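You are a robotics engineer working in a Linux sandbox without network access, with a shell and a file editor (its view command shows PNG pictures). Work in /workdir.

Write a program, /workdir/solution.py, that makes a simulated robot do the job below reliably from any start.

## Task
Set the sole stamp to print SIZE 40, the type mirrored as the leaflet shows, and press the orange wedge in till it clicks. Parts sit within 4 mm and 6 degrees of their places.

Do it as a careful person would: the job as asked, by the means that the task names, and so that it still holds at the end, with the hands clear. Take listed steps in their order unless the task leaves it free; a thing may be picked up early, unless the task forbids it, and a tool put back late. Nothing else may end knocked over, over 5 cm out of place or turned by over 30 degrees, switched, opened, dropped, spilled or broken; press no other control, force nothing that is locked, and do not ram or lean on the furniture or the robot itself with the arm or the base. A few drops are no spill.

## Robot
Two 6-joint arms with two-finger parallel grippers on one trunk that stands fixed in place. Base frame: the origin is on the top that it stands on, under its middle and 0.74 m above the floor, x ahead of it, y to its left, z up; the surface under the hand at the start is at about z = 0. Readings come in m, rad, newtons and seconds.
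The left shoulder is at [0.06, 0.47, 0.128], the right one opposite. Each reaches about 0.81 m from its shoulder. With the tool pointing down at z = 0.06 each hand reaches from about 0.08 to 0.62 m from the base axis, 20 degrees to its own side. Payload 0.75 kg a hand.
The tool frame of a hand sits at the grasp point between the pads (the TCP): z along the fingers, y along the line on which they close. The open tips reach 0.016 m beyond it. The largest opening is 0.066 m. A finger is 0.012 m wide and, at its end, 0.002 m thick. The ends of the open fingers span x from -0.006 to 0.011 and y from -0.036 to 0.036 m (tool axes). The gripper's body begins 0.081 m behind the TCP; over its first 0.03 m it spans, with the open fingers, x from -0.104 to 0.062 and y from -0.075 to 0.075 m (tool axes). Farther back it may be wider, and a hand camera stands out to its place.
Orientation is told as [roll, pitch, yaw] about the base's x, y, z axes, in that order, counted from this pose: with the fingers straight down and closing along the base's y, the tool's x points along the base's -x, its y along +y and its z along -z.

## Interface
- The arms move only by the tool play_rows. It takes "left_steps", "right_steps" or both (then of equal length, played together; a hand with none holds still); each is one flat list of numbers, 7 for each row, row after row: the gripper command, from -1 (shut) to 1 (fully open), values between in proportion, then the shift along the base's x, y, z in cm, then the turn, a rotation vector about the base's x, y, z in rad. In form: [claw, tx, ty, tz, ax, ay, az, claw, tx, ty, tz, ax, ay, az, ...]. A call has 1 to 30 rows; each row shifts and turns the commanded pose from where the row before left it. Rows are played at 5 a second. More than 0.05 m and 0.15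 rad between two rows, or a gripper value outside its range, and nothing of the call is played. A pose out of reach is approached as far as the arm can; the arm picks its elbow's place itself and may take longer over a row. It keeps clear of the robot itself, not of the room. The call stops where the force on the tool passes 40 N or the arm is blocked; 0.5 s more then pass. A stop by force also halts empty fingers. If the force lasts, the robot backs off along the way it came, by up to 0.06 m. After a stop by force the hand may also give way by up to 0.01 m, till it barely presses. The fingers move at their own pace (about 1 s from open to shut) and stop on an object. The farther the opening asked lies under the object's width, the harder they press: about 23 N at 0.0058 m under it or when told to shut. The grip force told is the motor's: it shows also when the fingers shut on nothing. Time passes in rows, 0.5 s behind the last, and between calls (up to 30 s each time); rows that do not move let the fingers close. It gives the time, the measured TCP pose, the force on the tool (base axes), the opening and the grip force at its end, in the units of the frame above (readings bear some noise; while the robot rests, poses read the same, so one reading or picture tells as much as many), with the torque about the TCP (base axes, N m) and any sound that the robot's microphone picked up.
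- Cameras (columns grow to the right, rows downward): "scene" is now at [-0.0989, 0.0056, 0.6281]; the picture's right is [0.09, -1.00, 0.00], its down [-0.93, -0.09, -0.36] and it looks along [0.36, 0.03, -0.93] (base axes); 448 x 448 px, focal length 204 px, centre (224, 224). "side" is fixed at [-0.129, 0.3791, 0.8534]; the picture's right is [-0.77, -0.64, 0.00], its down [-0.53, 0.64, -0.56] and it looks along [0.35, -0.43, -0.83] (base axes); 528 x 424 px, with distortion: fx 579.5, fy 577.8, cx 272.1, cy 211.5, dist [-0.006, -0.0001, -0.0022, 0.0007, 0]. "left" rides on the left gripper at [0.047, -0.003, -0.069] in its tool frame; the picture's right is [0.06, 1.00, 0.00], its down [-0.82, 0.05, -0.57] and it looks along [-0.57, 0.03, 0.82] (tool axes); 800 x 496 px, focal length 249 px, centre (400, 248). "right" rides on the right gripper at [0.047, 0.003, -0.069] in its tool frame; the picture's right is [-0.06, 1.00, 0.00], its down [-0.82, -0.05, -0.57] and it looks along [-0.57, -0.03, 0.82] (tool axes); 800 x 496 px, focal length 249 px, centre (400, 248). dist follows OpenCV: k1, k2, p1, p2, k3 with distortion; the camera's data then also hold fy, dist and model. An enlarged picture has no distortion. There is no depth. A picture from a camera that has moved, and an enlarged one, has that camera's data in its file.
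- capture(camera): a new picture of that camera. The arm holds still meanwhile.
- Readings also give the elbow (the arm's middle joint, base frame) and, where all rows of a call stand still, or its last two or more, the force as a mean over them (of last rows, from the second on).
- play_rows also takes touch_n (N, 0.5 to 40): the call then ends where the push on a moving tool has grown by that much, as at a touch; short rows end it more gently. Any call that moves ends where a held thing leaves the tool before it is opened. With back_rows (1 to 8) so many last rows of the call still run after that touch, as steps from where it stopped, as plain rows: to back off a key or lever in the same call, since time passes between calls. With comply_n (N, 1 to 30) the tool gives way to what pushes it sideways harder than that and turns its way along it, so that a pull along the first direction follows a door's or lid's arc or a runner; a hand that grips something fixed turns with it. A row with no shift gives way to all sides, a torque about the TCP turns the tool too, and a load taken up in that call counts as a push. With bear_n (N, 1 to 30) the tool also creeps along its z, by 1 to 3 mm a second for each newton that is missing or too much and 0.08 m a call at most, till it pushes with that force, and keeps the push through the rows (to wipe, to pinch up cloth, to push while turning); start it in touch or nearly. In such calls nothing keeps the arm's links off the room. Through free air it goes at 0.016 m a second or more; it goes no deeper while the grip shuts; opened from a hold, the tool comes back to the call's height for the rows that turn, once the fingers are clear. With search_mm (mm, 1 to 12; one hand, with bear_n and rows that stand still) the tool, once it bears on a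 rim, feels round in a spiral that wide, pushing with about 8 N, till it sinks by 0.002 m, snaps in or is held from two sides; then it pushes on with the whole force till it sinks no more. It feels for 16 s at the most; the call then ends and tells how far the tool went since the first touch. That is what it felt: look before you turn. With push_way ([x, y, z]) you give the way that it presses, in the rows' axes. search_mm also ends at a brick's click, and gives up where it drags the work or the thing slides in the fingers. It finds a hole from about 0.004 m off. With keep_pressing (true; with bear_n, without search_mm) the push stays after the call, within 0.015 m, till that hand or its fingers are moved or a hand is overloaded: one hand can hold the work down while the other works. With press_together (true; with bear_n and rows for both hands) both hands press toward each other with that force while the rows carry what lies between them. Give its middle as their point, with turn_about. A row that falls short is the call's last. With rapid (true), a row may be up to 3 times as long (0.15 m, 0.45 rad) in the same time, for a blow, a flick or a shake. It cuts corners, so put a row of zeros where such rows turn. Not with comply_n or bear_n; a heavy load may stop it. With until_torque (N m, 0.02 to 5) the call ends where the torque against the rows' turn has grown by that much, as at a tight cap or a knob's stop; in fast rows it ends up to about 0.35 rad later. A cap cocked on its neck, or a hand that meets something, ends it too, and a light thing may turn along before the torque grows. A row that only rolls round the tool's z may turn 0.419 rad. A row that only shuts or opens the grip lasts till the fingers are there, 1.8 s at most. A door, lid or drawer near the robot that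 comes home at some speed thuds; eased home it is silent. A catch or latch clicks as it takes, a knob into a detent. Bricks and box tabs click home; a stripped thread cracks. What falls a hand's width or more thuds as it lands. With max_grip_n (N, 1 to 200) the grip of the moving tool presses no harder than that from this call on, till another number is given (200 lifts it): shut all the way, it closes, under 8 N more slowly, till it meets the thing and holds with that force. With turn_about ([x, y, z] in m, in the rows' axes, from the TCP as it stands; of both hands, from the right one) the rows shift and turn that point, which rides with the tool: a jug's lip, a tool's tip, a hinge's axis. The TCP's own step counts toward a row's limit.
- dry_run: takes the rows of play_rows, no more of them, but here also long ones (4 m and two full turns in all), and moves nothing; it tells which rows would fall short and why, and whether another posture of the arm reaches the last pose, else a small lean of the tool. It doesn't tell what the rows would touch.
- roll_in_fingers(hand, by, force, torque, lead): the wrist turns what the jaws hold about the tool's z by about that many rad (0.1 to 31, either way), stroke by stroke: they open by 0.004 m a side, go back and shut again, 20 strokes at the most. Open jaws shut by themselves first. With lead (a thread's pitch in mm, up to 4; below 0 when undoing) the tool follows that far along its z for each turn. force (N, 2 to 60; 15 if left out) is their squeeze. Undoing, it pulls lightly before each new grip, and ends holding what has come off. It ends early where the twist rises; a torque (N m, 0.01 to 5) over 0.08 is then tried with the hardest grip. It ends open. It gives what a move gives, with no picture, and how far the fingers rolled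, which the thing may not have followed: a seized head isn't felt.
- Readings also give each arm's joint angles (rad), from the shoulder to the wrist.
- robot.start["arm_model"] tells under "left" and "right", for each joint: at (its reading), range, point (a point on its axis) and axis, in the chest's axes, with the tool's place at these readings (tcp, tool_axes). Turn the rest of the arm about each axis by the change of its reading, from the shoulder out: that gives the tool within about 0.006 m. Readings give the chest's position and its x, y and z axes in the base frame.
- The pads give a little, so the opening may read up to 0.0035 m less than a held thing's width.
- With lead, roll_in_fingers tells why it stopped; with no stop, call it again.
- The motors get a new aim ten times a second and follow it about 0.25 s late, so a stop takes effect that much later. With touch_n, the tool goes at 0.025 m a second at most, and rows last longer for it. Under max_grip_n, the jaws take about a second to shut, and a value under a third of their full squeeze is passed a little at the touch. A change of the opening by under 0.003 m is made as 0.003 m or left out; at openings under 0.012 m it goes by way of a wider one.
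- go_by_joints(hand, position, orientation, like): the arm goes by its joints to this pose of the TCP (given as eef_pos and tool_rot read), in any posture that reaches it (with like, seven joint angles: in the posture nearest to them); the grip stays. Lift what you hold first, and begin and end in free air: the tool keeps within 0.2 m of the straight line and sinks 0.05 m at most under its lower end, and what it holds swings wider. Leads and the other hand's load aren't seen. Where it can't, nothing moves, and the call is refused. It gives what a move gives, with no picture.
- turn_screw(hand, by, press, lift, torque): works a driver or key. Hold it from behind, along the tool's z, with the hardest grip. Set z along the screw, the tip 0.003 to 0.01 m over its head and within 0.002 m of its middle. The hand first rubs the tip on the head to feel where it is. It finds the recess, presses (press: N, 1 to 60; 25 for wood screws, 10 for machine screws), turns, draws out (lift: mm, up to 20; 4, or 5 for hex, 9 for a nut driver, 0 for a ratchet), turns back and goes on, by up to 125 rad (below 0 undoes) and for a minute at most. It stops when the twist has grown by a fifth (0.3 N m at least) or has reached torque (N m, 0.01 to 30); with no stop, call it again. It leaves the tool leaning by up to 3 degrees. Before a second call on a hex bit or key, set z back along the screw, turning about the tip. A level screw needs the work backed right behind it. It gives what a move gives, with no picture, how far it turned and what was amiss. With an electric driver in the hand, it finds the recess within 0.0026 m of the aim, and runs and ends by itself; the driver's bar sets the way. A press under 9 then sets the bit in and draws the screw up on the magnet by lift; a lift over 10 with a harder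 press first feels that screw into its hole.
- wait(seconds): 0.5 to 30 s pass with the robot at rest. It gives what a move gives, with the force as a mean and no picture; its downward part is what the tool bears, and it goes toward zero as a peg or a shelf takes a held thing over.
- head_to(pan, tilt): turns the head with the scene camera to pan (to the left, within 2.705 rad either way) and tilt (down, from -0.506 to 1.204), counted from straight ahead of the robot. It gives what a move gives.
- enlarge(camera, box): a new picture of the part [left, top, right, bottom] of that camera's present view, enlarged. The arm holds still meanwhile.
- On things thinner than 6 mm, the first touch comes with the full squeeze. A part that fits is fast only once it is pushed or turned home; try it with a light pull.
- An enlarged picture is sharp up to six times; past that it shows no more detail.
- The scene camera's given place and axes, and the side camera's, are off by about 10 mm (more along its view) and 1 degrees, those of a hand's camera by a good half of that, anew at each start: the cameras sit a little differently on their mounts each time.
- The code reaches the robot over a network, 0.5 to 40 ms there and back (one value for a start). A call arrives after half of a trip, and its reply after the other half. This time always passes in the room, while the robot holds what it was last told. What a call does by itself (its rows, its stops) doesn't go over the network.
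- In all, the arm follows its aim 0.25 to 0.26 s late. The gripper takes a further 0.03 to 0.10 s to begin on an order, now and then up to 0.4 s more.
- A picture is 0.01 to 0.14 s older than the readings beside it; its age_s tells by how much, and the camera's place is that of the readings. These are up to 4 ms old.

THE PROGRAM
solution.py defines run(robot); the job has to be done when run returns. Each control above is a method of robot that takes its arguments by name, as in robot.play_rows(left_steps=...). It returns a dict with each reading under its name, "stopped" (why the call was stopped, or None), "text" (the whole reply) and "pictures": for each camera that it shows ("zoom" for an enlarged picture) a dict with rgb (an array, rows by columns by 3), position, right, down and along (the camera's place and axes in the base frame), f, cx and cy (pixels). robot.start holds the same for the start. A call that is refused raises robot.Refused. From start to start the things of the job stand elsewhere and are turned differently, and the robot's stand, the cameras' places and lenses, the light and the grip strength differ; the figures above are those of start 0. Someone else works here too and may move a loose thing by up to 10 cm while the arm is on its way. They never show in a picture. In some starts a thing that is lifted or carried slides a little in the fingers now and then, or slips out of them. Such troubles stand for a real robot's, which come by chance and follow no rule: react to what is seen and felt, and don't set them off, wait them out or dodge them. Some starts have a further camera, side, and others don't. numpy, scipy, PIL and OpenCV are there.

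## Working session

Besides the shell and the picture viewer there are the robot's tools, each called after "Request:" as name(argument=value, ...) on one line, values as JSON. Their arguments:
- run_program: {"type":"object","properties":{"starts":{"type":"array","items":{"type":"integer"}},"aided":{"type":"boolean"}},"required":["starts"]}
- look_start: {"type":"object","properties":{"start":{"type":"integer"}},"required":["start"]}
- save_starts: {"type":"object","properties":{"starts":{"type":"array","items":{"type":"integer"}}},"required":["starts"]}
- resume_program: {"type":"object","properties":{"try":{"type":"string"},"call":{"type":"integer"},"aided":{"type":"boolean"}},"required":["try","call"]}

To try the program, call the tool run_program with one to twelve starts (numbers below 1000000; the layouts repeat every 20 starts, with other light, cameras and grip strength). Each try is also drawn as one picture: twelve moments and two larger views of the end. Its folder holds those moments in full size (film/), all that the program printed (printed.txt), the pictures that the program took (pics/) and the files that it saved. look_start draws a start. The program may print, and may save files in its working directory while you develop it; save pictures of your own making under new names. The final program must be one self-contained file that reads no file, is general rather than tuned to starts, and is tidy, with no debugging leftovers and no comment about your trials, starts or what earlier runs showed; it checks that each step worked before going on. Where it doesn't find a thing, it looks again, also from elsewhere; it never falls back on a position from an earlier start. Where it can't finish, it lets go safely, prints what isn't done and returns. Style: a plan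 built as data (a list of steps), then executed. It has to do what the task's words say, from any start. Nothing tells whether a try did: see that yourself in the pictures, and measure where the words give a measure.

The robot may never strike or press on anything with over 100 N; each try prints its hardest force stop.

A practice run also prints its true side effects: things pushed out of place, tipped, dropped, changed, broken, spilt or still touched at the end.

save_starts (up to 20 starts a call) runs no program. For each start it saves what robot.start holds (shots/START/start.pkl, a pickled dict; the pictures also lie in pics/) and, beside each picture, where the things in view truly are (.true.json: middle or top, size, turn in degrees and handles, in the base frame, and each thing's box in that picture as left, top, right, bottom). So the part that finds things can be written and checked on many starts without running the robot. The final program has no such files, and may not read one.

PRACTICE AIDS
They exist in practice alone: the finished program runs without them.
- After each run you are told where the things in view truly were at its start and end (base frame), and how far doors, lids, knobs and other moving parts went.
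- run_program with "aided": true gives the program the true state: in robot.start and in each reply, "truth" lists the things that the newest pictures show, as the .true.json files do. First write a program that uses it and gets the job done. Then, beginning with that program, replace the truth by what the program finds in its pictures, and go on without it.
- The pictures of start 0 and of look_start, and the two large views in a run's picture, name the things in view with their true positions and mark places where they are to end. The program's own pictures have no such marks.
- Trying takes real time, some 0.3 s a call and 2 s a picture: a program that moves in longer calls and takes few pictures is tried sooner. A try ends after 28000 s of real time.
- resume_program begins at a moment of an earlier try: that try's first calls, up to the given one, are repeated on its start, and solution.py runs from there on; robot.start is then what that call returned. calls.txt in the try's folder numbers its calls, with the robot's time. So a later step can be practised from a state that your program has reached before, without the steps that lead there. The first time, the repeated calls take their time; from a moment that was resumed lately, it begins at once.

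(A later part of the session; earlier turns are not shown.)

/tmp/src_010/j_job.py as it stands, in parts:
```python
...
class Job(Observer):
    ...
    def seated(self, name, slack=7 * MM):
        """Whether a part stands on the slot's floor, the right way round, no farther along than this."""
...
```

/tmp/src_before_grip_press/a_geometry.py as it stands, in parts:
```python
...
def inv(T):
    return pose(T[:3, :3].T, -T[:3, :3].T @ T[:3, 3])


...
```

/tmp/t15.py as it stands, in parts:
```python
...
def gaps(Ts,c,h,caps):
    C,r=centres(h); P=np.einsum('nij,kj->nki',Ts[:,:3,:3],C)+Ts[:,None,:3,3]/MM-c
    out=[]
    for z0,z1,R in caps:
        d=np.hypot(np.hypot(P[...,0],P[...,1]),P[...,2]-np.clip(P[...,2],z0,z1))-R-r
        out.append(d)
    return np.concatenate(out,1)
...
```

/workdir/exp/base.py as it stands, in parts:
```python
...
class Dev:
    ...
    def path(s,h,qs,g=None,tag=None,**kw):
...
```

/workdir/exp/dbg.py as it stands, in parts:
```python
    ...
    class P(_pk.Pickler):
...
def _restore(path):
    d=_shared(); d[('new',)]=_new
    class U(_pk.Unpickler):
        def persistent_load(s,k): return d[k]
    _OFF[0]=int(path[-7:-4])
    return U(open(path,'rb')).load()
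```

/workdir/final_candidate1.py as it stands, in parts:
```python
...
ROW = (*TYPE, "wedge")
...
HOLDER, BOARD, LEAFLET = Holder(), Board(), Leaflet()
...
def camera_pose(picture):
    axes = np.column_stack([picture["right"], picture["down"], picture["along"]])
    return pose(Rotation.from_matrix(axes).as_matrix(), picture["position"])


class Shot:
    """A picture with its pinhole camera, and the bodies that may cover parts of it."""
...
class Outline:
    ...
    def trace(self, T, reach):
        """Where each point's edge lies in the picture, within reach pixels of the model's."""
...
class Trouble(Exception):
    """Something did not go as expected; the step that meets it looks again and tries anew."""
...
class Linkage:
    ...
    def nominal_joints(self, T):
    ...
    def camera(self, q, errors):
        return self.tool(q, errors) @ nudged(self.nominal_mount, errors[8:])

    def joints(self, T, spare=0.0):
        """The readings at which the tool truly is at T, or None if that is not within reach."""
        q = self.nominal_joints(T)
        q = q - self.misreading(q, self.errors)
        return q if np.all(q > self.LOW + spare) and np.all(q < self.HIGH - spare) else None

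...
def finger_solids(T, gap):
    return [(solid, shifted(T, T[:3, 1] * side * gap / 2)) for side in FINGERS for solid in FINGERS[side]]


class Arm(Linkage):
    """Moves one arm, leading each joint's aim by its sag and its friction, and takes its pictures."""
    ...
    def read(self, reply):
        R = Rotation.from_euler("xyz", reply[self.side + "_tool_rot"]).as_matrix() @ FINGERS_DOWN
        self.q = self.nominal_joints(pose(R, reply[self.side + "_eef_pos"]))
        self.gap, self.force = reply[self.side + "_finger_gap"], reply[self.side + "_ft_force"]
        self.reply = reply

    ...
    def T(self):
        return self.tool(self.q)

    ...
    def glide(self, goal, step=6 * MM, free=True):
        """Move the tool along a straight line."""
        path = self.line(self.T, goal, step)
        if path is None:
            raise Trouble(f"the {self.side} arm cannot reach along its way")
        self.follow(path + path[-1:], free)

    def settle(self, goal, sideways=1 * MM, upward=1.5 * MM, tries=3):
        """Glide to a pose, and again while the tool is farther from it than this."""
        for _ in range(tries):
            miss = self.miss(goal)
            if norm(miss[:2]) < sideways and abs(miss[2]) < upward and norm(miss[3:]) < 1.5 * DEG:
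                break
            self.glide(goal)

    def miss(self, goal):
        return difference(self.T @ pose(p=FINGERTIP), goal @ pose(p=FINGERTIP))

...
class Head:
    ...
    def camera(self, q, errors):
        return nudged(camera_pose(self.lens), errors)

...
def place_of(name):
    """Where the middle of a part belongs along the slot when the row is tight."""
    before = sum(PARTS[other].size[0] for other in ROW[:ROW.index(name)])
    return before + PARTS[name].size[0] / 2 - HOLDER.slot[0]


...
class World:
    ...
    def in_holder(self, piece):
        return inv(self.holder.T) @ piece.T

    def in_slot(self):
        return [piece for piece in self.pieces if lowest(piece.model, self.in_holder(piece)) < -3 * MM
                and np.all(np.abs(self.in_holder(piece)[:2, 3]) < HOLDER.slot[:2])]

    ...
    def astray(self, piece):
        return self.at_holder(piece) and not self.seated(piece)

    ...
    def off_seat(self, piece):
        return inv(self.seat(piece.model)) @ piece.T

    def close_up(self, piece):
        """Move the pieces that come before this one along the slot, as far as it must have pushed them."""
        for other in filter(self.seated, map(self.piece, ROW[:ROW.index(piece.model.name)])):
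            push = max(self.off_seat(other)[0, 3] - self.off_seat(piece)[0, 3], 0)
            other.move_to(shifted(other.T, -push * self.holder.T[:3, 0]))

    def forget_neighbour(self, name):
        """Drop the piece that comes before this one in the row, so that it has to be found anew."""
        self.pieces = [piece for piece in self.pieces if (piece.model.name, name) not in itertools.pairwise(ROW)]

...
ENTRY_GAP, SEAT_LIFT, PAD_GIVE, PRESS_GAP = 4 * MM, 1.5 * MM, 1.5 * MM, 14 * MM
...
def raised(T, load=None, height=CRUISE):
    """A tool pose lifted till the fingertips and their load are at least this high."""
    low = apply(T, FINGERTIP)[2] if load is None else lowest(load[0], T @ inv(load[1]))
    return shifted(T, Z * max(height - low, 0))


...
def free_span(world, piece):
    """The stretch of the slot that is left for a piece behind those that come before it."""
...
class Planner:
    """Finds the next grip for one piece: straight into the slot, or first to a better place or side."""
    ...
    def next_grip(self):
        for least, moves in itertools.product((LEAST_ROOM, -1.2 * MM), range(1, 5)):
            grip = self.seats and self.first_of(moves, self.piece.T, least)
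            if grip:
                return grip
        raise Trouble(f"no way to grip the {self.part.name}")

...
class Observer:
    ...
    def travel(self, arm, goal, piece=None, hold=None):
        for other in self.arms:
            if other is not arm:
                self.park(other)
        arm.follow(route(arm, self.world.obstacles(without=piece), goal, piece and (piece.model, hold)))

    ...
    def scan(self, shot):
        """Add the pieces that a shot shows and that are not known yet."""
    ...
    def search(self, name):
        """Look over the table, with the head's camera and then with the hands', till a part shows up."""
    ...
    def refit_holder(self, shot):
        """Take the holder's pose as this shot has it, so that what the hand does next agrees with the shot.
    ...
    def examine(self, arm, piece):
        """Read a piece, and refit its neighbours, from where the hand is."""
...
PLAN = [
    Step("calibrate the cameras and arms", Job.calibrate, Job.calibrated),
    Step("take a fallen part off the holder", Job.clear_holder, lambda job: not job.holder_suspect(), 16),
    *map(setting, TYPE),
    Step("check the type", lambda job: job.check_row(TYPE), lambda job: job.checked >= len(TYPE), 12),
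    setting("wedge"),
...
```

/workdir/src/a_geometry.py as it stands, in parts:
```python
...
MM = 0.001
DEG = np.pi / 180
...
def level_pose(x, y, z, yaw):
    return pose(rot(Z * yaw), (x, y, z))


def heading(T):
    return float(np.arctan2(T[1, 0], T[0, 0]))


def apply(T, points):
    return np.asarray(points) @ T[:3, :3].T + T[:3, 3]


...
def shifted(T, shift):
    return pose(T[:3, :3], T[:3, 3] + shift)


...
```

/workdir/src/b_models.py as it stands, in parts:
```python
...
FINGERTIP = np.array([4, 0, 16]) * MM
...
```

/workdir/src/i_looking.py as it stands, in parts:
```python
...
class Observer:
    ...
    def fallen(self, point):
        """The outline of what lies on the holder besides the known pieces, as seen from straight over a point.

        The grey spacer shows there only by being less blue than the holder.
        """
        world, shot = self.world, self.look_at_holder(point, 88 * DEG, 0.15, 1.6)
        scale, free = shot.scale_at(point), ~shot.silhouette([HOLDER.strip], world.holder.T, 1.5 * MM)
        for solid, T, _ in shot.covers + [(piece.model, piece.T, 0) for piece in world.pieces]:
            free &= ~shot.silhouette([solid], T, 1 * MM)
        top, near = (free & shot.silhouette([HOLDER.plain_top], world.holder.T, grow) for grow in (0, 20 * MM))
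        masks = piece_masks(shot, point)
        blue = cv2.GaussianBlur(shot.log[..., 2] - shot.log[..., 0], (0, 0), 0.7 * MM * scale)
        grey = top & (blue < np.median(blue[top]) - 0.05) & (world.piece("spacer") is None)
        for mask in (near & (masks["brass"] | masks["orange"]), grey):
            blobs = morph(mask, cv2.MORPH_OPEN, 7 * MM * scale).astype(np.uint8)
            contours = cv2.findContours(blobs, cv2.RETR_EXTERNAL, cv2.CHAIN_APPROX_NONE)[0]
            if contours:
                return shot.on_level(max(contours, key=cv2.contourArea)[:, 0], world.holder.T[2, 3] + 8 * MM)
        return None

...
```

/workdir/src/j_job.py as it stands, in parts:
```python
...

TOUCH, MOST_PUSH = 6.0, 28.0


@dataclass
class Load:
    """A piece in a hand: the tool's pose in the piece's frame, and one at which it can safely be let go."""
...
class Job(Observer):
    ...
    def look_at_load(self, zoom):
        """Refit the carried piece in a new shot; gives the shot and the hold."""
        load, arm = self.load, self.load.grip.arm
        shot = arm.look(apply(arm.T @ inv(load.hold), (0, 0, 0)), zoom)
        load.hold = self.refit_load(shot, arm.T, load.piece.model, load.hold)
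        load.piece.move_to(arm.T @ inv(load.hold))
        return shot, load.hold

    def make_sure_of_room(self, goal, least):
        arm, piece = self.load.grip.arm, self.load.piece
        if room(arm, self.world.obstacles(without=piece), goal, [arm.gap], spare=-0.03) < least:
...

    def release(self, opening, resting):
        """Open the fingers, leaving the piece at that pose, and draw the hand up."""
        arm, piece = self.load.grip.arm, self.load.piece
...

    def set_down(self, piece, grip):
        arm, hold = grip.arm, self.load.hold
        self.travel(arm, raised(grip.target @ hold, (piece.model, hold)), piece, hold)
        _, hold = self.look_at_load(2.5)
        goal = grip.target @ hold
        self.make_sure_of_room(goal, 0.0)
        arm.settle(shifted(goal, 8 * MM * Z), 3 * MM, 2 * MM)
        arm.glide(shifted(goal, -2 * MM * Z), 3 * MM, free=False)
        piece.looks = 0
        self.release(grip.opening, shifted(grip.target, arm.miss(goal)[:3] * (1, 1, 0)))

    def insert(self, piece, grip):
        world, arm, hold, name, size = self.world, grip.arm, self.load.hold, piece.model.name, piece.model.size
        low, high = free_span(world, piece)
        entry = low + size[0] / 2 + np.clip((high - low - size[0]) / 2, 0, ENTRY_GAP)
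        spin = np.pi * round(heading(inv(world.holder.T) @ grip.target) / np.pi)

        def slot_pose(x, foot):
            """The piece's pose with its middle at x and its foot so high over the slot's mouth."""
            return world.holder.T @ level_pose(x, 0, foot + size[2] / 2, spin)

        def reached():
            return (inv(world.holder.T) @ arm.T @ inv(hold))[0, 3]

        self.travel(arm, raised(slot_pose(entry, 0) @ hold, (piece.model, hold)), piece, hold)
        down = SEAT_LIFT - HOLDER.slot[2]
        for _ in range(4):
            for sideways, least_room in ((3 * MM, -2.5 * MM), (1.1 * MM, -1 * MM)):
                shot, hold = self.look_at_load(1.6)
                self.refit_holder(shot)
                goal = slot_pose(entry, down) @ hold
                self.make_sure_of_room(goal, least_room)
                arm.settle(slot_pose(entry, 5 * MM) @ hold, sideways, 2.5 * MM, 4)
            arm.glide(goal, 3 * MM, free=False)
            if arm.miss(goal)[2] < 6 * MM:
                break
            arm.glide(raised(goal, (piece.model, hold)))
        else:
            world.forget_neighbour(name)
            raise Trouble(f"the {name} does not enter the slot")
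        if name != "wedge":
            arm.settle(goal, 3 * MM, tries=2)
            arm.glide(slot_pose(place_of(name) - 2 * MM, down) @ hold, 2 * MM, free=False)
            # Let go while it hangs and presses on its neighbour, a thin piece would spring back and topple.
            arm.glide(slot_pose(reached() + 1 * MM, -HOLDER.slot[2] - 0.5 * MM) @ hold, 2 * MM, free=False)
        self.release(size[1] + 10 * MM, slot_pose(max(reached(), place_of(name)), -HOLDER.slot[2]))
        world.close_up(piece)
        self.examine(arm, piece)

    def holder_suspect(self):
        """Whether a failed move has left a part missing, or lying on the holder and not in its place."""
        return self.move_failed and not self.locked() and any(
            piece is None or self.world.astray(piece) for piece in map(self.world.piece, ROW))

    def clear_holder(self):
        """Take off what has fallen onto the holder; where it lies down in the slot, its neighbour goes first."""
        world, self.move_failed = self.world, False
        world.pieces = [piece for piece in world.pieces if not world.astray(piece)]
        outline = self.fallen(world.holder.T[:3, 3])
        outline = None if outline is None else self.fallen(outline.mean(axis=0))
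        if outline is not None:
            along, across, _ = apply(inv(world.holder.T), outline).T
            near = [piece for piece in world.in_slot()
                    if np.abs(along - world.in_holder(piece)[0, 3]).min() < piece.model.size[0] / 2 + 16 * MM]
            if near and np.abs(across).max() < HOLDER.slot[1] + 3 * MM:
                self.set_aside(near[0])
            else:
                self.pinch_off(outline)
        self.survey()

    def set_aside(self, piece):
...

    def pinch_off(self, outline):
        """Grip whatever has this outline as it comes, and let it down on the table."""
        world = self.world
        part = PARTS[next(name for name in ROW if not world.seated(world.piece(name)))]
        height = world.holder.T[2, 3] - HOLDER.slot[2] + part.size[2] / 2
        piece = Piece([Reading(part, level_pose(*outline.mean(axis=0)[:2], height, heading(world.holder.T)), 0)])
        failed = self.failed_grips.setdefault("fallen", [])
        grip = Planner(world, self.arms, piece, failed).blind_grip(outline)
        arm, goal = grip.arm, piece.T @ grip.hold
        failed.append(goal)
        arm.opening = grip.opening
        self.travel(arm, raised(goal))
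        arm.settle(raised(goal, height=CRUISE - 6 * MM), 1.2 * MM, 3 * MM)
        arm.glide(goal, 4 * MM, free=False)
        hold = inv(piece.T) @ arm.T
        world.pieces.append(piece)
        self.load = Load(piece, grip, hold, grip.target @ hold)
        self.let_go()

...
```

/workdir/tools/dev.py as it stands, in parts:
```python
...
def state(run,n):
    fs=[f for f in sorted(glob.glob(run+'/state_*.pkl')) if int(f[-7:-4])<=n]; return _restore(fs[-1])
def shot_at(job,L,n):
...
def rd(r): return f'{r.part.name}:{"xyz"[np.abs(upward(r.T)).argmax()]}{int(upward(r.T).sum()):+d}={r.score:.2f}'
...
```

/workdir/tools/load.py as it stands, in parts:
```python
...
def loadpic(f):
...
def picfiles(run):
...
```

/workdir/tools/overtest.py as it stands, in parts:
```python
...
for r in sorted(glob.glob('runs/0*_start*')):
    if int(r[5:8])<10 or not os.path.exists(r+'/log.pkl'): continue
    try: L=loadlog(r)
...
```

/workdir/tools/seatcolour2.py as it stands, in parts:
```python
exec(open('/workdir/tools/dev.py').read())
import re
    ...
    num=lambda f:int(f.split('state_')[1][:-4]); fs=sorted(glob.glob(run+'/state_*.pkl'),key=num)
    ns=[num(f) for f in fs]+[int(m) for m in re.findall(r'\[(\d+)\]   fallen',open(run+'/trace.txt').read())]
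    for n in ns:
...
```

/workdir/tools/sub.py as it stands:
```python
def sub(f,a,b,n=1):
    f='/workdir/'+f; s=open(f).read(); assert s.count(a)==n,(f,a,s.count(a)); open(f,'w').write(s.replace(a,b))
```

View /tmp/a.png

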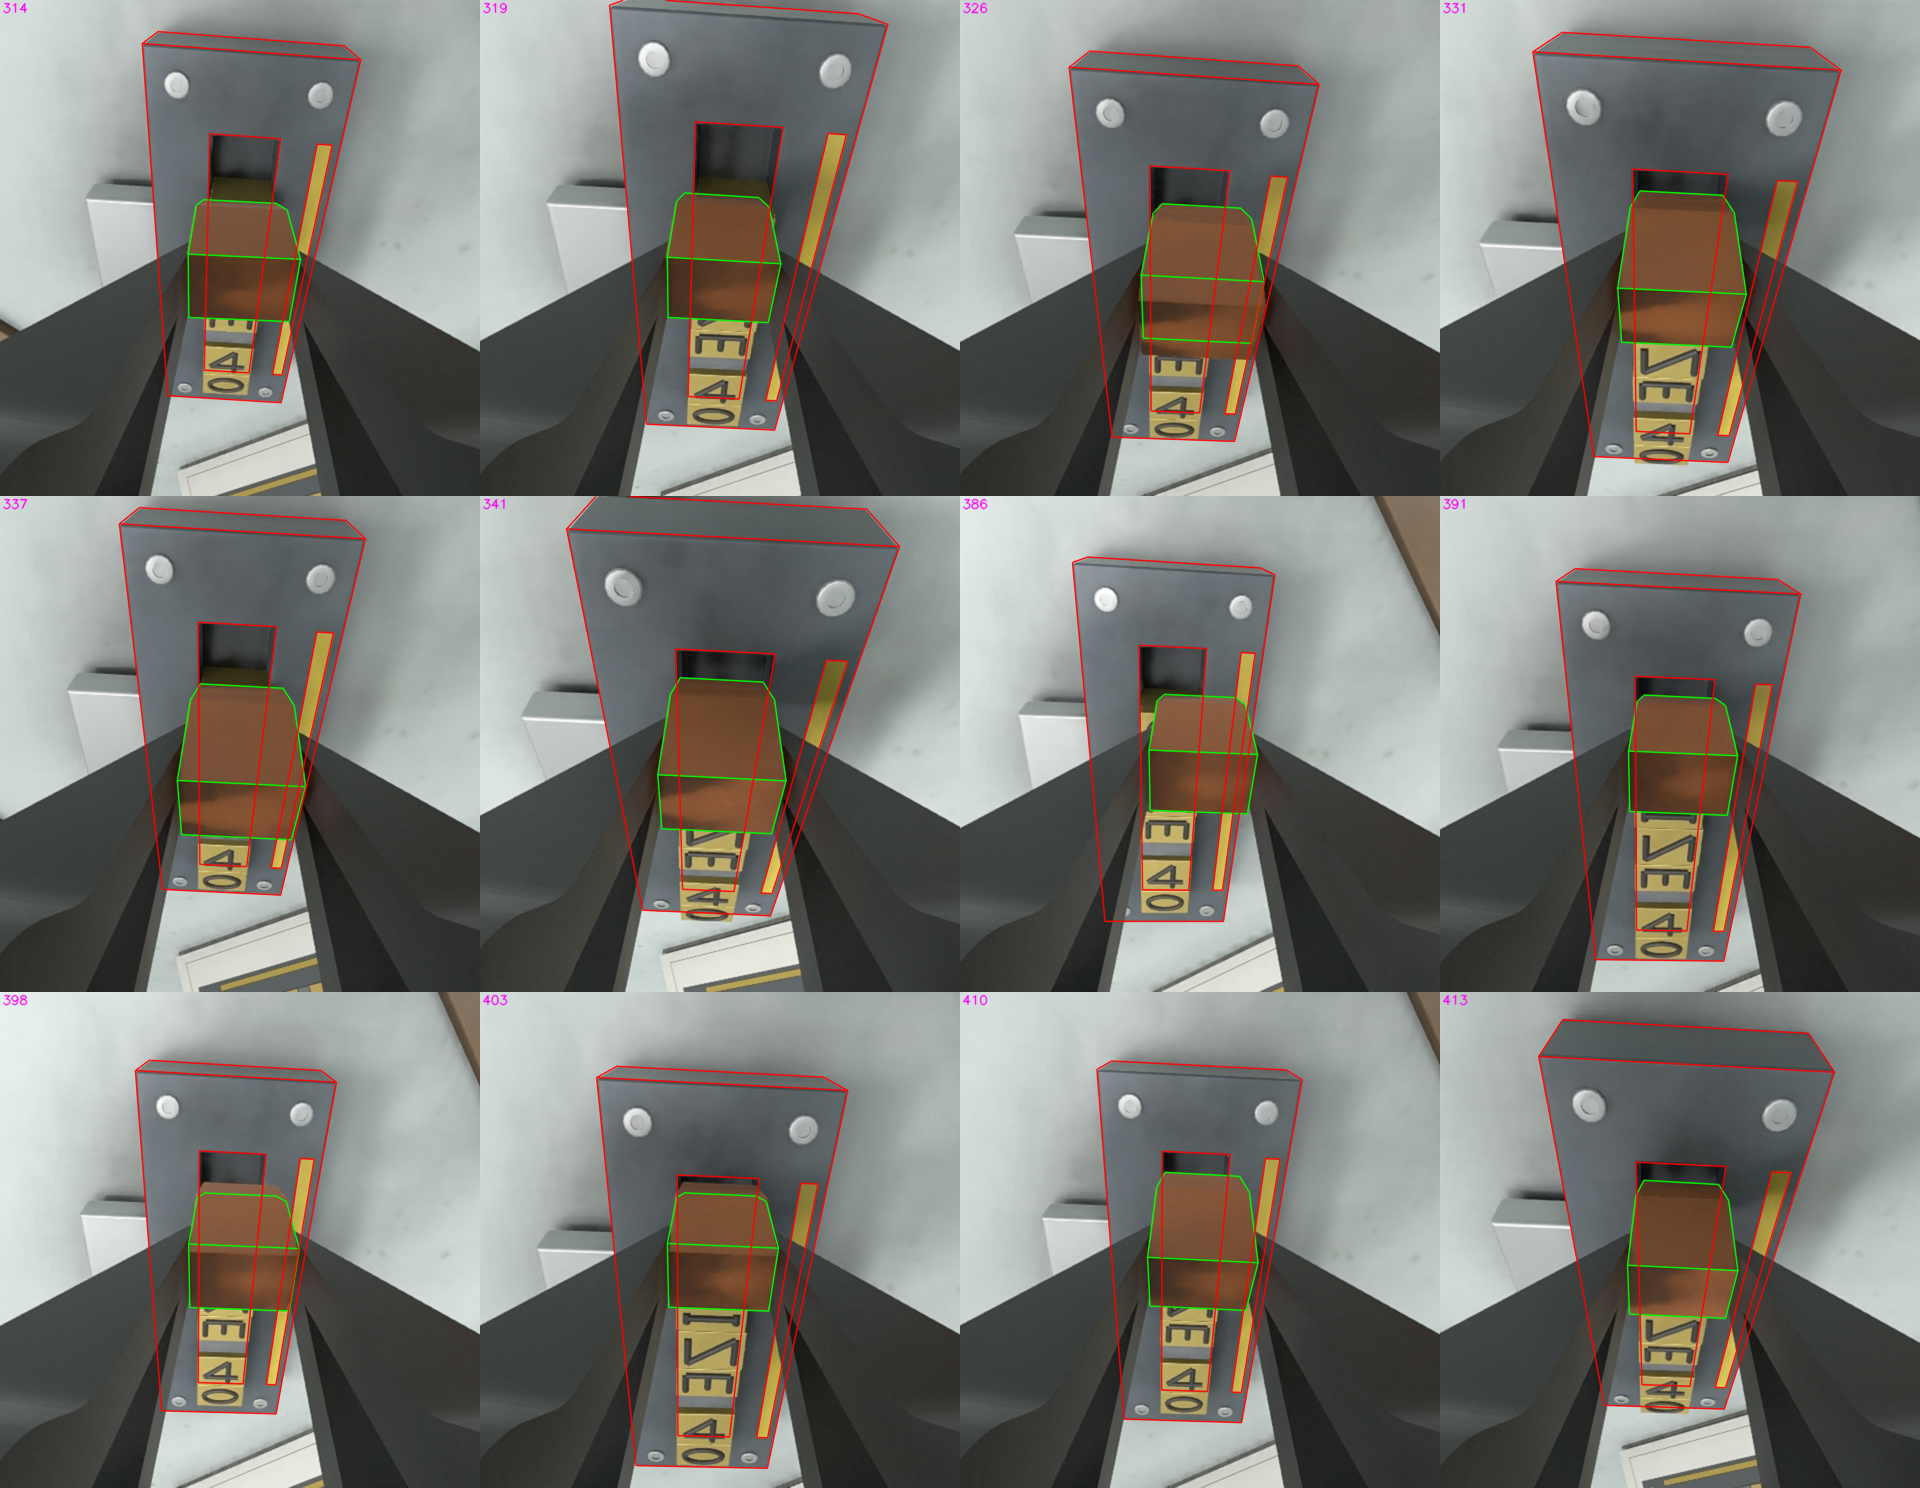

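```bash
cd /workdir; grep -n "wedge" src/b_models.py src/h_planner.py; sed -n 150,185p src/h_planner.py; grep -n "def raised" -A10 src/h_planner.py; sed -n 1,12p src/h_planner.py; cat > /tmp/t9.py <<'EOF'
exec(open('/workdir/tools/dev.py').read())
import re
rows=[]
for run in sorted(glob.glob('runs/037_*')+glob.glob('runs/039_*')+glob.glob('runs/04[02]_*')):
    L=pickle.load(open(run+'/log.pkl','rb')); T=open(run+'/trace.txt').read().split('\n')
    fs=sorted(glob.glob(run+'/state_*.pkl')); job=_restore(fs[-1]); H=job.world.holder.T
    first=False
    for k,l in enumerate(T):
        m=re.match(r'\[(\d+)\] PLAN (\w+) (\w+) (\w+)',l)
        if m: name,side,kind=m[2],m[3],m[4]; first=kind=='slot'
        m=re.match(r'\[(\d+)\]   load',l)
        if m and first:
            first=False; n=int(m[1]); s=next((x for x in T[k:k+4] if 'settled' in x),None)
            if not s: continue
            e=int(s[1:s.index(']')]); miss=np.array([float(v) for v in re.search(r'settled \[(.*?)\]',s)[1].split()])[:3]*MM
            arm=job.arms[side=='right']; P=[]
            for j in (n+1,e): arm.read(L[j]['r']); P.append(apply(arm.T,FINGERTIP))
            rows.append((run[-3:],name,e-n,H[:3,:3].T@(P[0]-P[1]+miss)/MM))
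A=np.array([r[3] for r in rows]); print(len(A),np.percentile(A,[0,1,5,25,50,75,95,99,100],axis=0),np.bincount([r[2] for r in rows]))
for r in rows:
    if r[3][0]<-2.5 or r[3][2]>4: print(r)
EOF
python3 /tmp/t9.py
```

```text
src/b_models.py:101:    Part("wedge", 16, two_way=True, height=34, taper=11, inset=(3.2, 1.2), cue=ORANGE),
src/b_models.py:104:ROW = (*TYPE, "wedge")
                chosen = replace(grip, cost=grip.cost + GOOD_ROOM - free)
        return chosen

    def with_openings(self, arm, hold, cost, new_up):
        width = abs(hold[:3, 1]) @ self.part.size
        return [Grip(arm, hold, width, width + 2 * beside, cost + extra, new_up)
                for beside, extra in ((7 * MM, 0), (4 * MM, 1.5 * MM))]

    def slot_grips(self):
        """All grips by which the upright part can be lowered into the slot and slid against its neighbour."""
        size = self.part.size
        low, high = free_span(self.world, self.piece)
        depth = min(size[2] - HOLDER.slot[2] - 3 * MM, 10 * MM)
        for arm, spin, sign, pitch in itertools.product(
                self.arms, (0, np.pi)[:1 + self.part.two_way], (1, -1), np.array([0, 10, -10, 20, -20, 30, -30])):
            seat = self.world.holder.T @ level_pose(low + size[0] / 2, 0, size[2] / 2 - HOLDER.slot[2], spin)
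            entry = shifted(seat, self.world.holder.T[:3, 0] * np.clip(high - low - size[0], 0, ENTRY_GAP))
            for aside in np.arange(0, size[0] / 2 - 0.4 * MM, 1 * MM):
                hold = hold_at(Z, sign * Y, pitch * DEG, np.array([aside * np.cos(spin), 0, size[2] / 2 - depth]))
                if room(arm, self.obstacles, shifted(seat, SEAT_LIFT * Z) @ hold, [size[1] - 2 * PAD_GIVE]) < 1 * MM:
                    continue
                if room(arm, self.obstacles, entry @ hold, [size[1] + 8 * MM], (self.part, hold)) > 0:
                    cost = abs(pitch) / 10 * MM + 0.2 * aside + strain(arm, entry @ hold)
                    yield from (replace(grip, target=seat, into_slot=True)
                                for grip in self.with_openings(arm, hold, cost, Z))
                break

    def moving_grips(self, up):
        """Groups of like grips that carry the part as it lies or give it a quarter turn toward standing."""
        high = abs(up) @ self.part.size
        sides = [sign * axis for axis in np.eye(3) if not axis @ up for sign in (1, -1)]
        for arm, closing in itertools.product(self.arms, sides):
            ahead = np.cross(up, closing)
            long = abs(ahead) @ self.part.size
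            middle = self.part.taper / 2 * Z * (1 - abs(up))
            for pitch in (0, 15, -15, 30, -30, 38, 44, -46, -52):
24:def raised(T, load=None, height=CRUISE):
25-    """A tool pose lifted till the fingertips and their load are at least this high."""
26-    low = apply(T, FINGERTIP)[2] if load is None else lowest(load[0], T @ inv(load[1]))
27-    return shifted(T, Z * max(height - low, 0))
28-
29-
30-def hand_bodies(arm, q, gap, lift=0.0):
31-    fore, T = arm.frames(q + arm.misreading(q, arm.errors))
32-    swept = [(solid, F, 0.0) for solid, F in finger_solids(T, gap)] + [(solid, T, 5 * MM) for solid in HAND_BODY]
33-    return [Placed(FOREARM, fore, 5 * MM)] + [
34-        Placed(solid, F, margin, shifted(F, lift * Z) if lift else None) for solid, F, margin in swept]


# ---------------------------------------------------------------- planning grips and ways

CRUISE = 62 * MM
LEAST_ROOM, GOOD_ROOM, WAY_ROOM = 1.5 * MM, 5 * MM, 8 * MM
ENTRY_GAP, SEAT_LIFT, PAD_GIVE, PRESS_GAP = 4 * MM, 1.5 * MM, 1.5 * MM, 14 * MM


@dataclass
class Grip:
    """A way to hold a part. Its cost counts against the room that it leaves, in the same unit."""
302 [[ -3.05  -3.09 -11.69]
 [ -2.3   -2.7   -6.25]
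 [ -1.7   -1.76  -3.69]
 [ -0.91  -0.78  -0.77]
 [ -0.24  -0.19  -0.01]
 [  0.58   0.46   0.82]
 [  1.47   1.48   2.63]
 [  1.93   2.39   4.03]
 [  5.73   5.54   5.  ]] [  0 252  33  11   6]
('113', 'E', 2, array([ 0.16, -1.41,  4.25]))
('113', 'S', 2, array([-0.49, -1.06,  5.  ]))
('114', 'I', 2, array([-2.14,  2.39,  4.04]))
('116', 'Z', 1, array([-2.92, -0.49,  1.39]))
('139', '0', 2, array([-3.05, -0.67, -1.45]))
('158', 'E', 2, array([ 1.39, -1.1 ,  4.48]))
```

```bash
cd /workdir; cat > /tmp/e.py <<'EOF'
exec(open('/workdir/tools/sub.py').read())
s=open('src/j_job.py').read()
a=s.index('    def insert(self'); b=s.index('    def holder_suspect')
s=s[:a]+'''    def insert(self, piece, grip):
        world, arm, load, name, size = self.world, grip.arm, self.load, piece.model.name, piece.model.size
        low, high = free_span(world, piece)
        entry = min(low + size[0] / 2 + ENTRY_GAP, (low + high) / 2)
        spin = np.pi * round(heading(inv(world.holder.T) @ grip.target) / np.pi)
        floor, down = -HOLDER.slot[2], SEAT_LIFT - HOLDER.slot[2]

        def slot_pose(x, foot):
            """The piece's pose with its middle at x and its foot so high over the slot's mouth."""
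            return world.holder.T @ level_pose(x, 0, foot + size[2] / 2, spin)

        def tool_pose(x, foot):
            return slot_pose(x, foot) @ load.hold

        def reached():
            return (inv(world.holder.T) @ arm.T @ inv(load.hold))[0, 3]

        def sink(start, end, sideways, least_room):
            """Line the piece up with its foot at one height and lower it to another; tells whether it got there."""
            self.refit_holder(self.look_at_load(1.6))
            self.make_sure_of_room(tool_pose(entry, down), least_room)
            arm.settle(tool_pose(entry, start), sideways, 2.5 * MM, 4)
            arm.glide(tool_pose(entry, end), 3 * MM, free=False)
            return arm.miss(tool_pose(entry, end))[2] < 6 * MM

        self.travel(arm, raised(tool_pose(entry, 0), (piece.model, load.hold)), piece, load.hold)
        for _ in range(4):
            if sink(OVER_TYPE, OVER_RIM, 2 * MM, -2.5 * MM) and sink(OVER_RIM, down, 1.1 * MM, -1 * MM):
                break
            arm.glide(raised(tool_pose(entry, 0), (piece.model, load.hold)))
        else:
            world.forget_neighbour(name)
            raise Trouble(f"the {name} does not enter the slot")
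        if name != "wedge":
            arm.settle(tool_pose(entry, down), 3 * MM, tries=2)
            arm.glide(tool_pose(place_of(name) - 2 * MM, down), 2 * MM, free=False)
            # Let go while it hangs and presses on its neighbour, a thin piece would spring back and topple.
            arm.glide(tool_pose(reached() + 1 * MM, floor - 0.5 * MM), 2 * MM, free=False)
        self.release(size[1] + 10 * MM, slot_pose(max(reached(), place_of(name)), floor))
        world.close_up(piece)
        self.examine(arm, piece)

'''+s[b:]
open('src/j_job.py','w').write(s)
sub('src/j_job.py','TOUCH, MOST_PUSH = 6.0, 28.0\n','TOUCH, MOST_PUSH = 6.0, 28.0\nOVER_TYPE, OVER_RIM = 20 * MM, 5 * MM\n')
sub('src/j_job.py','"""Refit the carried piece in a new shot; gives the shot and the hold."""','"""Refit the carried piece in a new shot; gives the shot."""')
sub('src/j_job.py','        return shot, load.hold\n','        return shot\n')
sub('src/j_job.py','''        _, hold = self.look_at_load(2.5)
        goal = grip.target @ hold
''','''        self.look_at_load(2.5)
        goal = grip.target @ self.load.hold
''')
sub('src/j_job.py','''            near = [piece for piece in world.in_slot()
                    if np.abs(along - world.in_holder(piece)[0, 3]).min() < piece.model.size[0] / 2 + 16 * MM]
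            if near and np.abs(across).max() < HOLDER.slot[1] + 3 * MM:
                self.set_aside(near[0])
''','''            gaps = {piece: np.abs(along - world.in_holder(piece)[0, 3]).min() - piece.model.size[0] / 2
                    for piece in world.in_slot()}
            if min(gaps.values(), default=np.inf) < 16 * MM and np.abs(across).max() < HOLDER.slot[1] + 3 * MM:
                self.set_aside(min(gaps, key=gaps.get))
''')
EOF
python3 /tmp/e.py; grep -n "look_at_load" src/*.py
cat > /tmp/t10.py <<'EOF'
exec(open('/workdir/tools/dev.py').read())
def shot_of(job,run,n,k):
    calls=[int(l.split()[0]) for l in open(run+'/calls.txt') if l.split()[-1] in('enlarge','capture')]
    p=loadpic(dict(zip(calls,picfiles(run)))[n]); arm=job.arms[k]
    print(os.path.basename(p['file']),end=' ')
    arm.q=arm.nominal_joints(camera_pose(p)@inv(arm.nominal_mount)); arm.gap=0.066
    return Shot(p,arm.camera(arm.q,arm.errors),[(s,T,0.7*MM) for s,T in finger_solids(arm.T,arm.gap)])
for st,sn,run,ns,drop,k in (('042_start159',244,'041_start159',(360,362),('S','wedge'),0),('042_start158',290,'041_start158',(356,358,391,393),('I','S'),0),('040_start145',164,'040_start145',(215,217),('I',),0)):
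  for n in ns:
    job=state('runs/'+st,sn); W=job.world; W.pieces=[p for p in W.pieces if p.model.name not in drop]
    shot=shot_of(job,'runs/'+run,n,k); old=list(W.pieces)
    try: job.refit_holder(shot)
    except Trouble as e: print(run,n,e); continue
    job.scan(shot)
    print(run,n,[(rd(max(p.readings,key=lambda r:r.score)),p.model.name,W.seated(p),W.astray(p),W.off_seat(p)[:3,3]/MM if p.model.name in ROW else None) for p in W.pieces if p not in old])
EOF
python3 /tmp/t10.py
```

```text
src/j_job.py:96:    def look_at_load(self, zoom):
src/j_job.py:120:        self.look_at_load(2.5)
src/j_job.py:147:            self.refit_holder(self.look_at_load(1.6))
404_zoom.png 041_start159 360 [('S:z+1=0.83', 'S', np.True_, False, array([ 0.56, -0.14,  0.15])), ('wedge:z+1=0.96', 'wedge', np.False_, np.False_, array([  73.47, -101.85,   -7.68]))]
406_zoom.png 041_start159 362 []
401_zoom.png 041_start158 356 [('4:x-1=0.65', 'S', np.False_, True, array([ 1.88,  0.23, -4.92]))]
404_zoom.png 041_start158 358 [('I:x-1=0.57', 'I', np.False_, True, array([18.07, -0.48, -7.46]))]
439_zoom.png 041_start158 391 [('4:x-1=0.58', 'S', np.False_, True, array([ 0.4 ,  0.35, -1.58]))]
441_zoom.png 041_start158 393 [('3:y-1=0.48', 'S', np.False_, True, array([ 3.15, -0.42,  0.04]))]
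253_zoom.png 040_start145 215 [('E:x+1=0.45', 'I', np.False_, True, array([16.27,  0.09, -4.78]))]
255_zoom.png 040_start145 217 [('4:x-1=0.66', '4', np.False_, True, array([ 73.02,  -0.05, -11.04]))]
```

```bash
cd /workdir; cat > /tmp/e.py <<'EOF'
exec(open('/workdir/tools/sub.py').read())
sub('src/j_job.py','''        world.pieces = [piece for piece in world.pieces if not world.astray(piece)]
        outline = self.fallen(''','''        outline = self.fallen(''')
sub('src/j_job.py','''next(name for name in ROW if not world.seated(world.piece(name)))]''','''next((name for name in ROW if not world.seated(world.piece(name))), ROW[-1])]''')
sub('src/i_looking.py','''        """The outline of what lies on the holder besides the known pieces, as seen from straight over a point.''','''        """The outline of what lies on the holder besides the seated pieces, as seen from straight over a point.''')
sub('src/i_looking.py','''88 * DEG, 0.15, 1.6)
''','''88 * DEG, 0.15, 1.6)
        self.scan(shot)
        world.pieces = [piece for piece in world.pieces if not world.astray(piece)]
''')
EOF
python3 /tmp/e.py; diff -r src_bak12 src | head -150
cat > /tmp/t11.py <<'EOF'
exec(open('/workdir/tools/dev.py').read())
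for sn,name in ((244,'wedge'),(200,'S'),(100,'spacer')):
  for block in (False,True):
    job=state('runs/042_start159',sn); W=job.world; piece=W.piece(name)
    grip=Planner(W,job.arms,piece).next_grip(); arm=grip.arm; assert grip.into_slot
    job.load=Load(piece,grip,grip.hold,piece.T@grip.hold); arm.q=arm.joints(raised(piece.T@grip.hold,(piece.model,grip.hold))); arm.gap=0.021
    cnt=[0]
    def follow(s,path,free=True):
        s.q=path[-1]
        if job.load and s is arm:
            foot=apply(inv(W.holder.T)@s.T@inv(job.load.hold),(0,0,-piece.model.size[2]/2))
            if block and foot[2]<0.014 and cnt[0]<1: cnt[0]+=1; s.q=s.joints(shifted(s.T,(0.014-foot[2])*Z)); foot[2]=0.014
            print('  ',free,foot/MM)
    Arm.follow=follow; Arm.open_to=lambda s,o,h=None:None
    job.look_at_load=lambda z:print('   look'); job.refit_holder=lambda s:None; job.examine=lambda a,p:None
    print(name,block); job.insert(piece,grip); print('  seated',W.seated(piece),W.off_seat(piece)[:3,3]/MM)
# the clean-up on recorded close-ups
def shot_of(job,run,n,k):
    calls=[int(l.split()[0]) for l in open(run+'/calls.txt') if l.split()[-1] in('enlarge','capture')]
    p=loadpic(dict(zip(calls,picfiles(run)))[n]); arm=job.arms[k]
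    arm.q=arm.nominal_joints(camera_pose(p)@inv(arm.nominal_mount)); arm.gap=0.066
    return Shot(p,arm.camera(arm.q,arm.errors),[(s,T,0.7*MM) for s,T in finger_solids(arm.T,arm.gap)])
for st,sn,run,ns,drop,k in (('042_start159',244,'041_start159',[360,362],('S','wedge'),0),('042_start158',290,'041_start158',[356,358],('I','S'),0),('040_start145',164,'040_start145',[215,217],('I',),0)):
    job=state('runs/'+st,sn); W=job.world; W.pieces=[p for p in W.pieces if p.model.name not in drop]
    def lah(*a):
        shot=shot_of(job,'runs/'+run,ns.pop(0),k); job.refit_holder(shot); return shot
    job.look_at_holder=lah; job.survey=lambda:print('survey',[p.model.name for p in W.in_slot()]); job.set_aside=lambda p:print('aside',p.model.name); job.pinch_off=lambda o:print('pinch')
    print(run); job.clear_holder()
EOF
python3 /tmp/t11.py
```

```text
diff -r src_bak12/i_looking.py src/i_looking.py
234c234
<         """The outline of what lies on the holder besides the known pieces, as seen from straight over a point.
---
>         """The outline of what lies on the holder besides the seated pieces, as seen from straight over a point.
238a239,240
>         self.scan(shot)
>         world.pieces = [piece for piece in world.pieces if not world.astray(piece)]
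diff -r src_bak12/j_job.py src/j_job.py
5a6
> OVER_TYPE, OVER_RIM = 20 * MM, 5 * MM
96c97
<         """Refit the carried piece in a new shot; gives the shot and the hold."""
---
>         """Refit the carried piece in a new shot; gives the shot."""
101c102
<         return shot, load.hold
---
>         return shot
119,120c120,121
<         _, hold = self.look_at_load(2.5)
<         goal = grip.target @ hold
---
>         self.look_at_load(2.5)
>         goal = grip.target @ self.load.hold
128c129
<         world, arm, hold, name, size = self.world, grip.arm, self.load.hold, piece.model.name, piece.model.size
---
>         world, arm, load, name, size = self.world, grip.arm, self.load, piece.model.name, piece.model.size
130c131
<         entry = low + size[0] / 2 + np.clip((high - low - size[0]) / 2, 0, ENTRY_GAP)
---
>         entry = min(low + size[0] / 2 + ENTRY_GAP, (low + high) / 2)
131a133
>         floor, down = -HOLDER.slot[2], SEAT_LIFT - HOLDER.slot[2]
136a139,141
>         def tool_pose(x, foot):
>             return slot_pose(x, foot) @ load.hold
> 
138c143,151
<             return (inv(world.holder.T) @ arm.T @ inv(hold))[0, 3]
---
>             return (inv(world.holder.T) @ arm.T @ inv(load.hold))[0, 3]
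> 
>         def sink(start, end, sideways, least_room):
>             """Line the piece up with its foot at one height and lower it to another; tells whether it got there."""
>             self.refit_holder(self.look_at_load(1.6))
>             self.make_sure_of_room(tool_pose(entry, down), least_room)
>             arm.settle(tool_pose(entry, start), sideways, 2.5 * MM, 4)
>             arm.glide(tool_pose(entry, end), 3 * MM, free=False)
>             return arm.miss(tool_pose(entry, end))[2] < 6 * MM
140,141c153
<         self.travel(arm, raised(slot_pose(entry, 0) @ hold, (piece.model, hold)), piece, hold)
<         down = SEAT_LIFT - HOLDER.slot[2]
---
>         self.travel(arm, raised(tool_pose(entry, 0), (piece.model, load.hold)), piece, load.hold)
143,150c155
<             for sideways, least_room in ((3 * MM, -2.5 * MM), (1.1 * MM, -1 * MM)):
<                 shot, hold = self.look_at_load(1.6)
<                 self.refit_holder(shot)
<                 goal = slot_pose(entry, down) @ hold
<                 self.make_sure_of_room(goal, least_room)
<                 arm.settle(slot_pose(entry, 5 * MM) @ hold, sideways, 2.5 * MM, 4)
<             arm.glide(goal, 3 * MM, free=False)
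<             if arm.miss(goal)[2] < 6 * MM:
---
>             if sink(OVER_TYPE, OVER_RIM, 2 * MM, -2.5 * MM) and sink(OVER_RIM, down, 1.1 * MM, -1 * MM):
152c157
<             arm.glide(raised(goal, (piece.model, hold)))
---
>             arm.glide(raised(tool_pose(entry, 0), (piece.model, load.hold)))
157,158c162,163
<             arm.settle(goal, 3 * MM, tries=2)
<             arm.glide(slot_pose(place_of(name) - 2 * MM, down) @ hold, 2 * MM, free=False)
---
>             arm.settle(tool_pose(entry, down), 3 * MM, tries=2)
>             arm.glide(tool_pose(place_of(name) - 2 * MM, down), 2 * MM, free=False)
160,161c165,166
<             arm.glide(slot_pose(reached() + 1 * MM, -HOLDER.slot[2] - 0.5 * MM) @ hold, 2 * MM, free=False)
<         self.release(size[1] + 10 * MM, slot_pose(max(reached(), place_of(name)), -HOLDER.slot[2]))
---
>             arm.glide(tool_pose(reached() + 1 * MM, floor - 0.5 * MM), 2 * MM, free=False)
>         self.release(size[1] + 10 * MM, slot_pose(max(reached(), place_of(name)), floor))
173d177
<         world.pieces = [piece for piece in world.pieces if not world.astray(piece)]
178,181c182,185
<             near = [piece for piece in world.in_slot()
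<                     if np.abs(along - world.in_holder(piece)[0, 3]).min() < piece.model.size[0] / 2 + 16 * MM]
<             if near and np.abs(across).max() < HOLDER.slot[1] + 3 * MM:
<                 self.set_aside(near[0])
---
>             gaps = {piece: np.abs(along - world.in_holder(piece)[0, 3]).min() - piece.model.size[0] / 2
>                     for piece in world.in_slot()}
>             if min(gaps.values(), default=np.inf) < 16 * MM and np.abs(across).max() < HOLDER.slot[1] + 3 * MM:
>                 self.set_aside(min(gaps, key=gaps.get))
197c201
<         part = PARTS[next(name for name in ROW if not world.seated(world.piece(name)))]
---
>         part = PARTS[next((name for name in ROW if not world.seated(world.piece(name))), ROW[-1])]
wedge False
   True [51.83 -0.19 34.08]
   look
   True [51.8  0.  20. ]
   False [51.8  0.   5. ]
   look
   False [ 51.8   0.  -10.5]
  seated True [2.5 0.  0. ]
wedge True
   True [51.83 -0.19 34.08]
   look
   True [51.8  0.  20. ]
   False [51.8  0.  14. ]
   True [51.83 -0.19 34.08]
   look
   True [51.8  0.  20. ]
   False [51.8  0.   5. ]
   look
   False [ 51.8   0.  -10.5]
  seated True [2.5 0.  0. ]
S False
   True [38.3  -0.08 33.24]
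   look
   True [38.26 -0.   20.01]
   False [38.26 -0.    5.01]
   look
   False [ 38.26  -0.   -10.49]
   False [ 31.3   -0.   -10.49]
   False [ 32.3   -0.   -12.49]
  seated True [0. 0. 0.]
S True
   True [38.3  -0.08 33.24]
   look
   True [38.26 -0.   20.01]
   False [38.26 -0.   14.  ]
   True [38.3  -0.08 33.24]
   look
   True [38.26 -0.   20.01]
   False [38.26 -0.    5.01]
   look
   False [ 38.26  -0.   -10.49]
   False [ 31.3   -0.   -10.49]
   False [ 32.3   -0.   -12.49]
  seated True [0. 0. 0.]
spacer False
   True [-17.11  -0.29  34.34]
   look
   True [-17.07   0.    20.  ]
   False [-17.07   0.     5.  ]
   look
   False [-17.07   0.   -10.5 ]
   False [-23.7   0.  -10.5]
   False [-22.7   0.  -12.5]
  seated True [0. 0. 0.]
spacer True
   True [-17.11  -0.29  34.34]
   look
   True [-17.07   0.    20.  ]
   False [-17.07   0.    14.  ]
   True [-17.11  -0.29  34.34]
   look
   True [-17.07   0.    20.  ]
   False [-17.07   0.     5.  ]
   look
   False [-17.07   0.   -10.5 ]
   False [-23.7   0.  -10.5]
   False [-22.7   0.  -12.5]
  seated True [0. 0. 0.]
041_start159
survey ['Z', 'I', 'E', '0', '4', 'spacer', 'S']
041_start158
aside Z
survey ['E', '0', 'spacer', '4', 'Z']
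040_start145
aside Z
survey ['Z', 'E', '4', '0', 'spacer']
```

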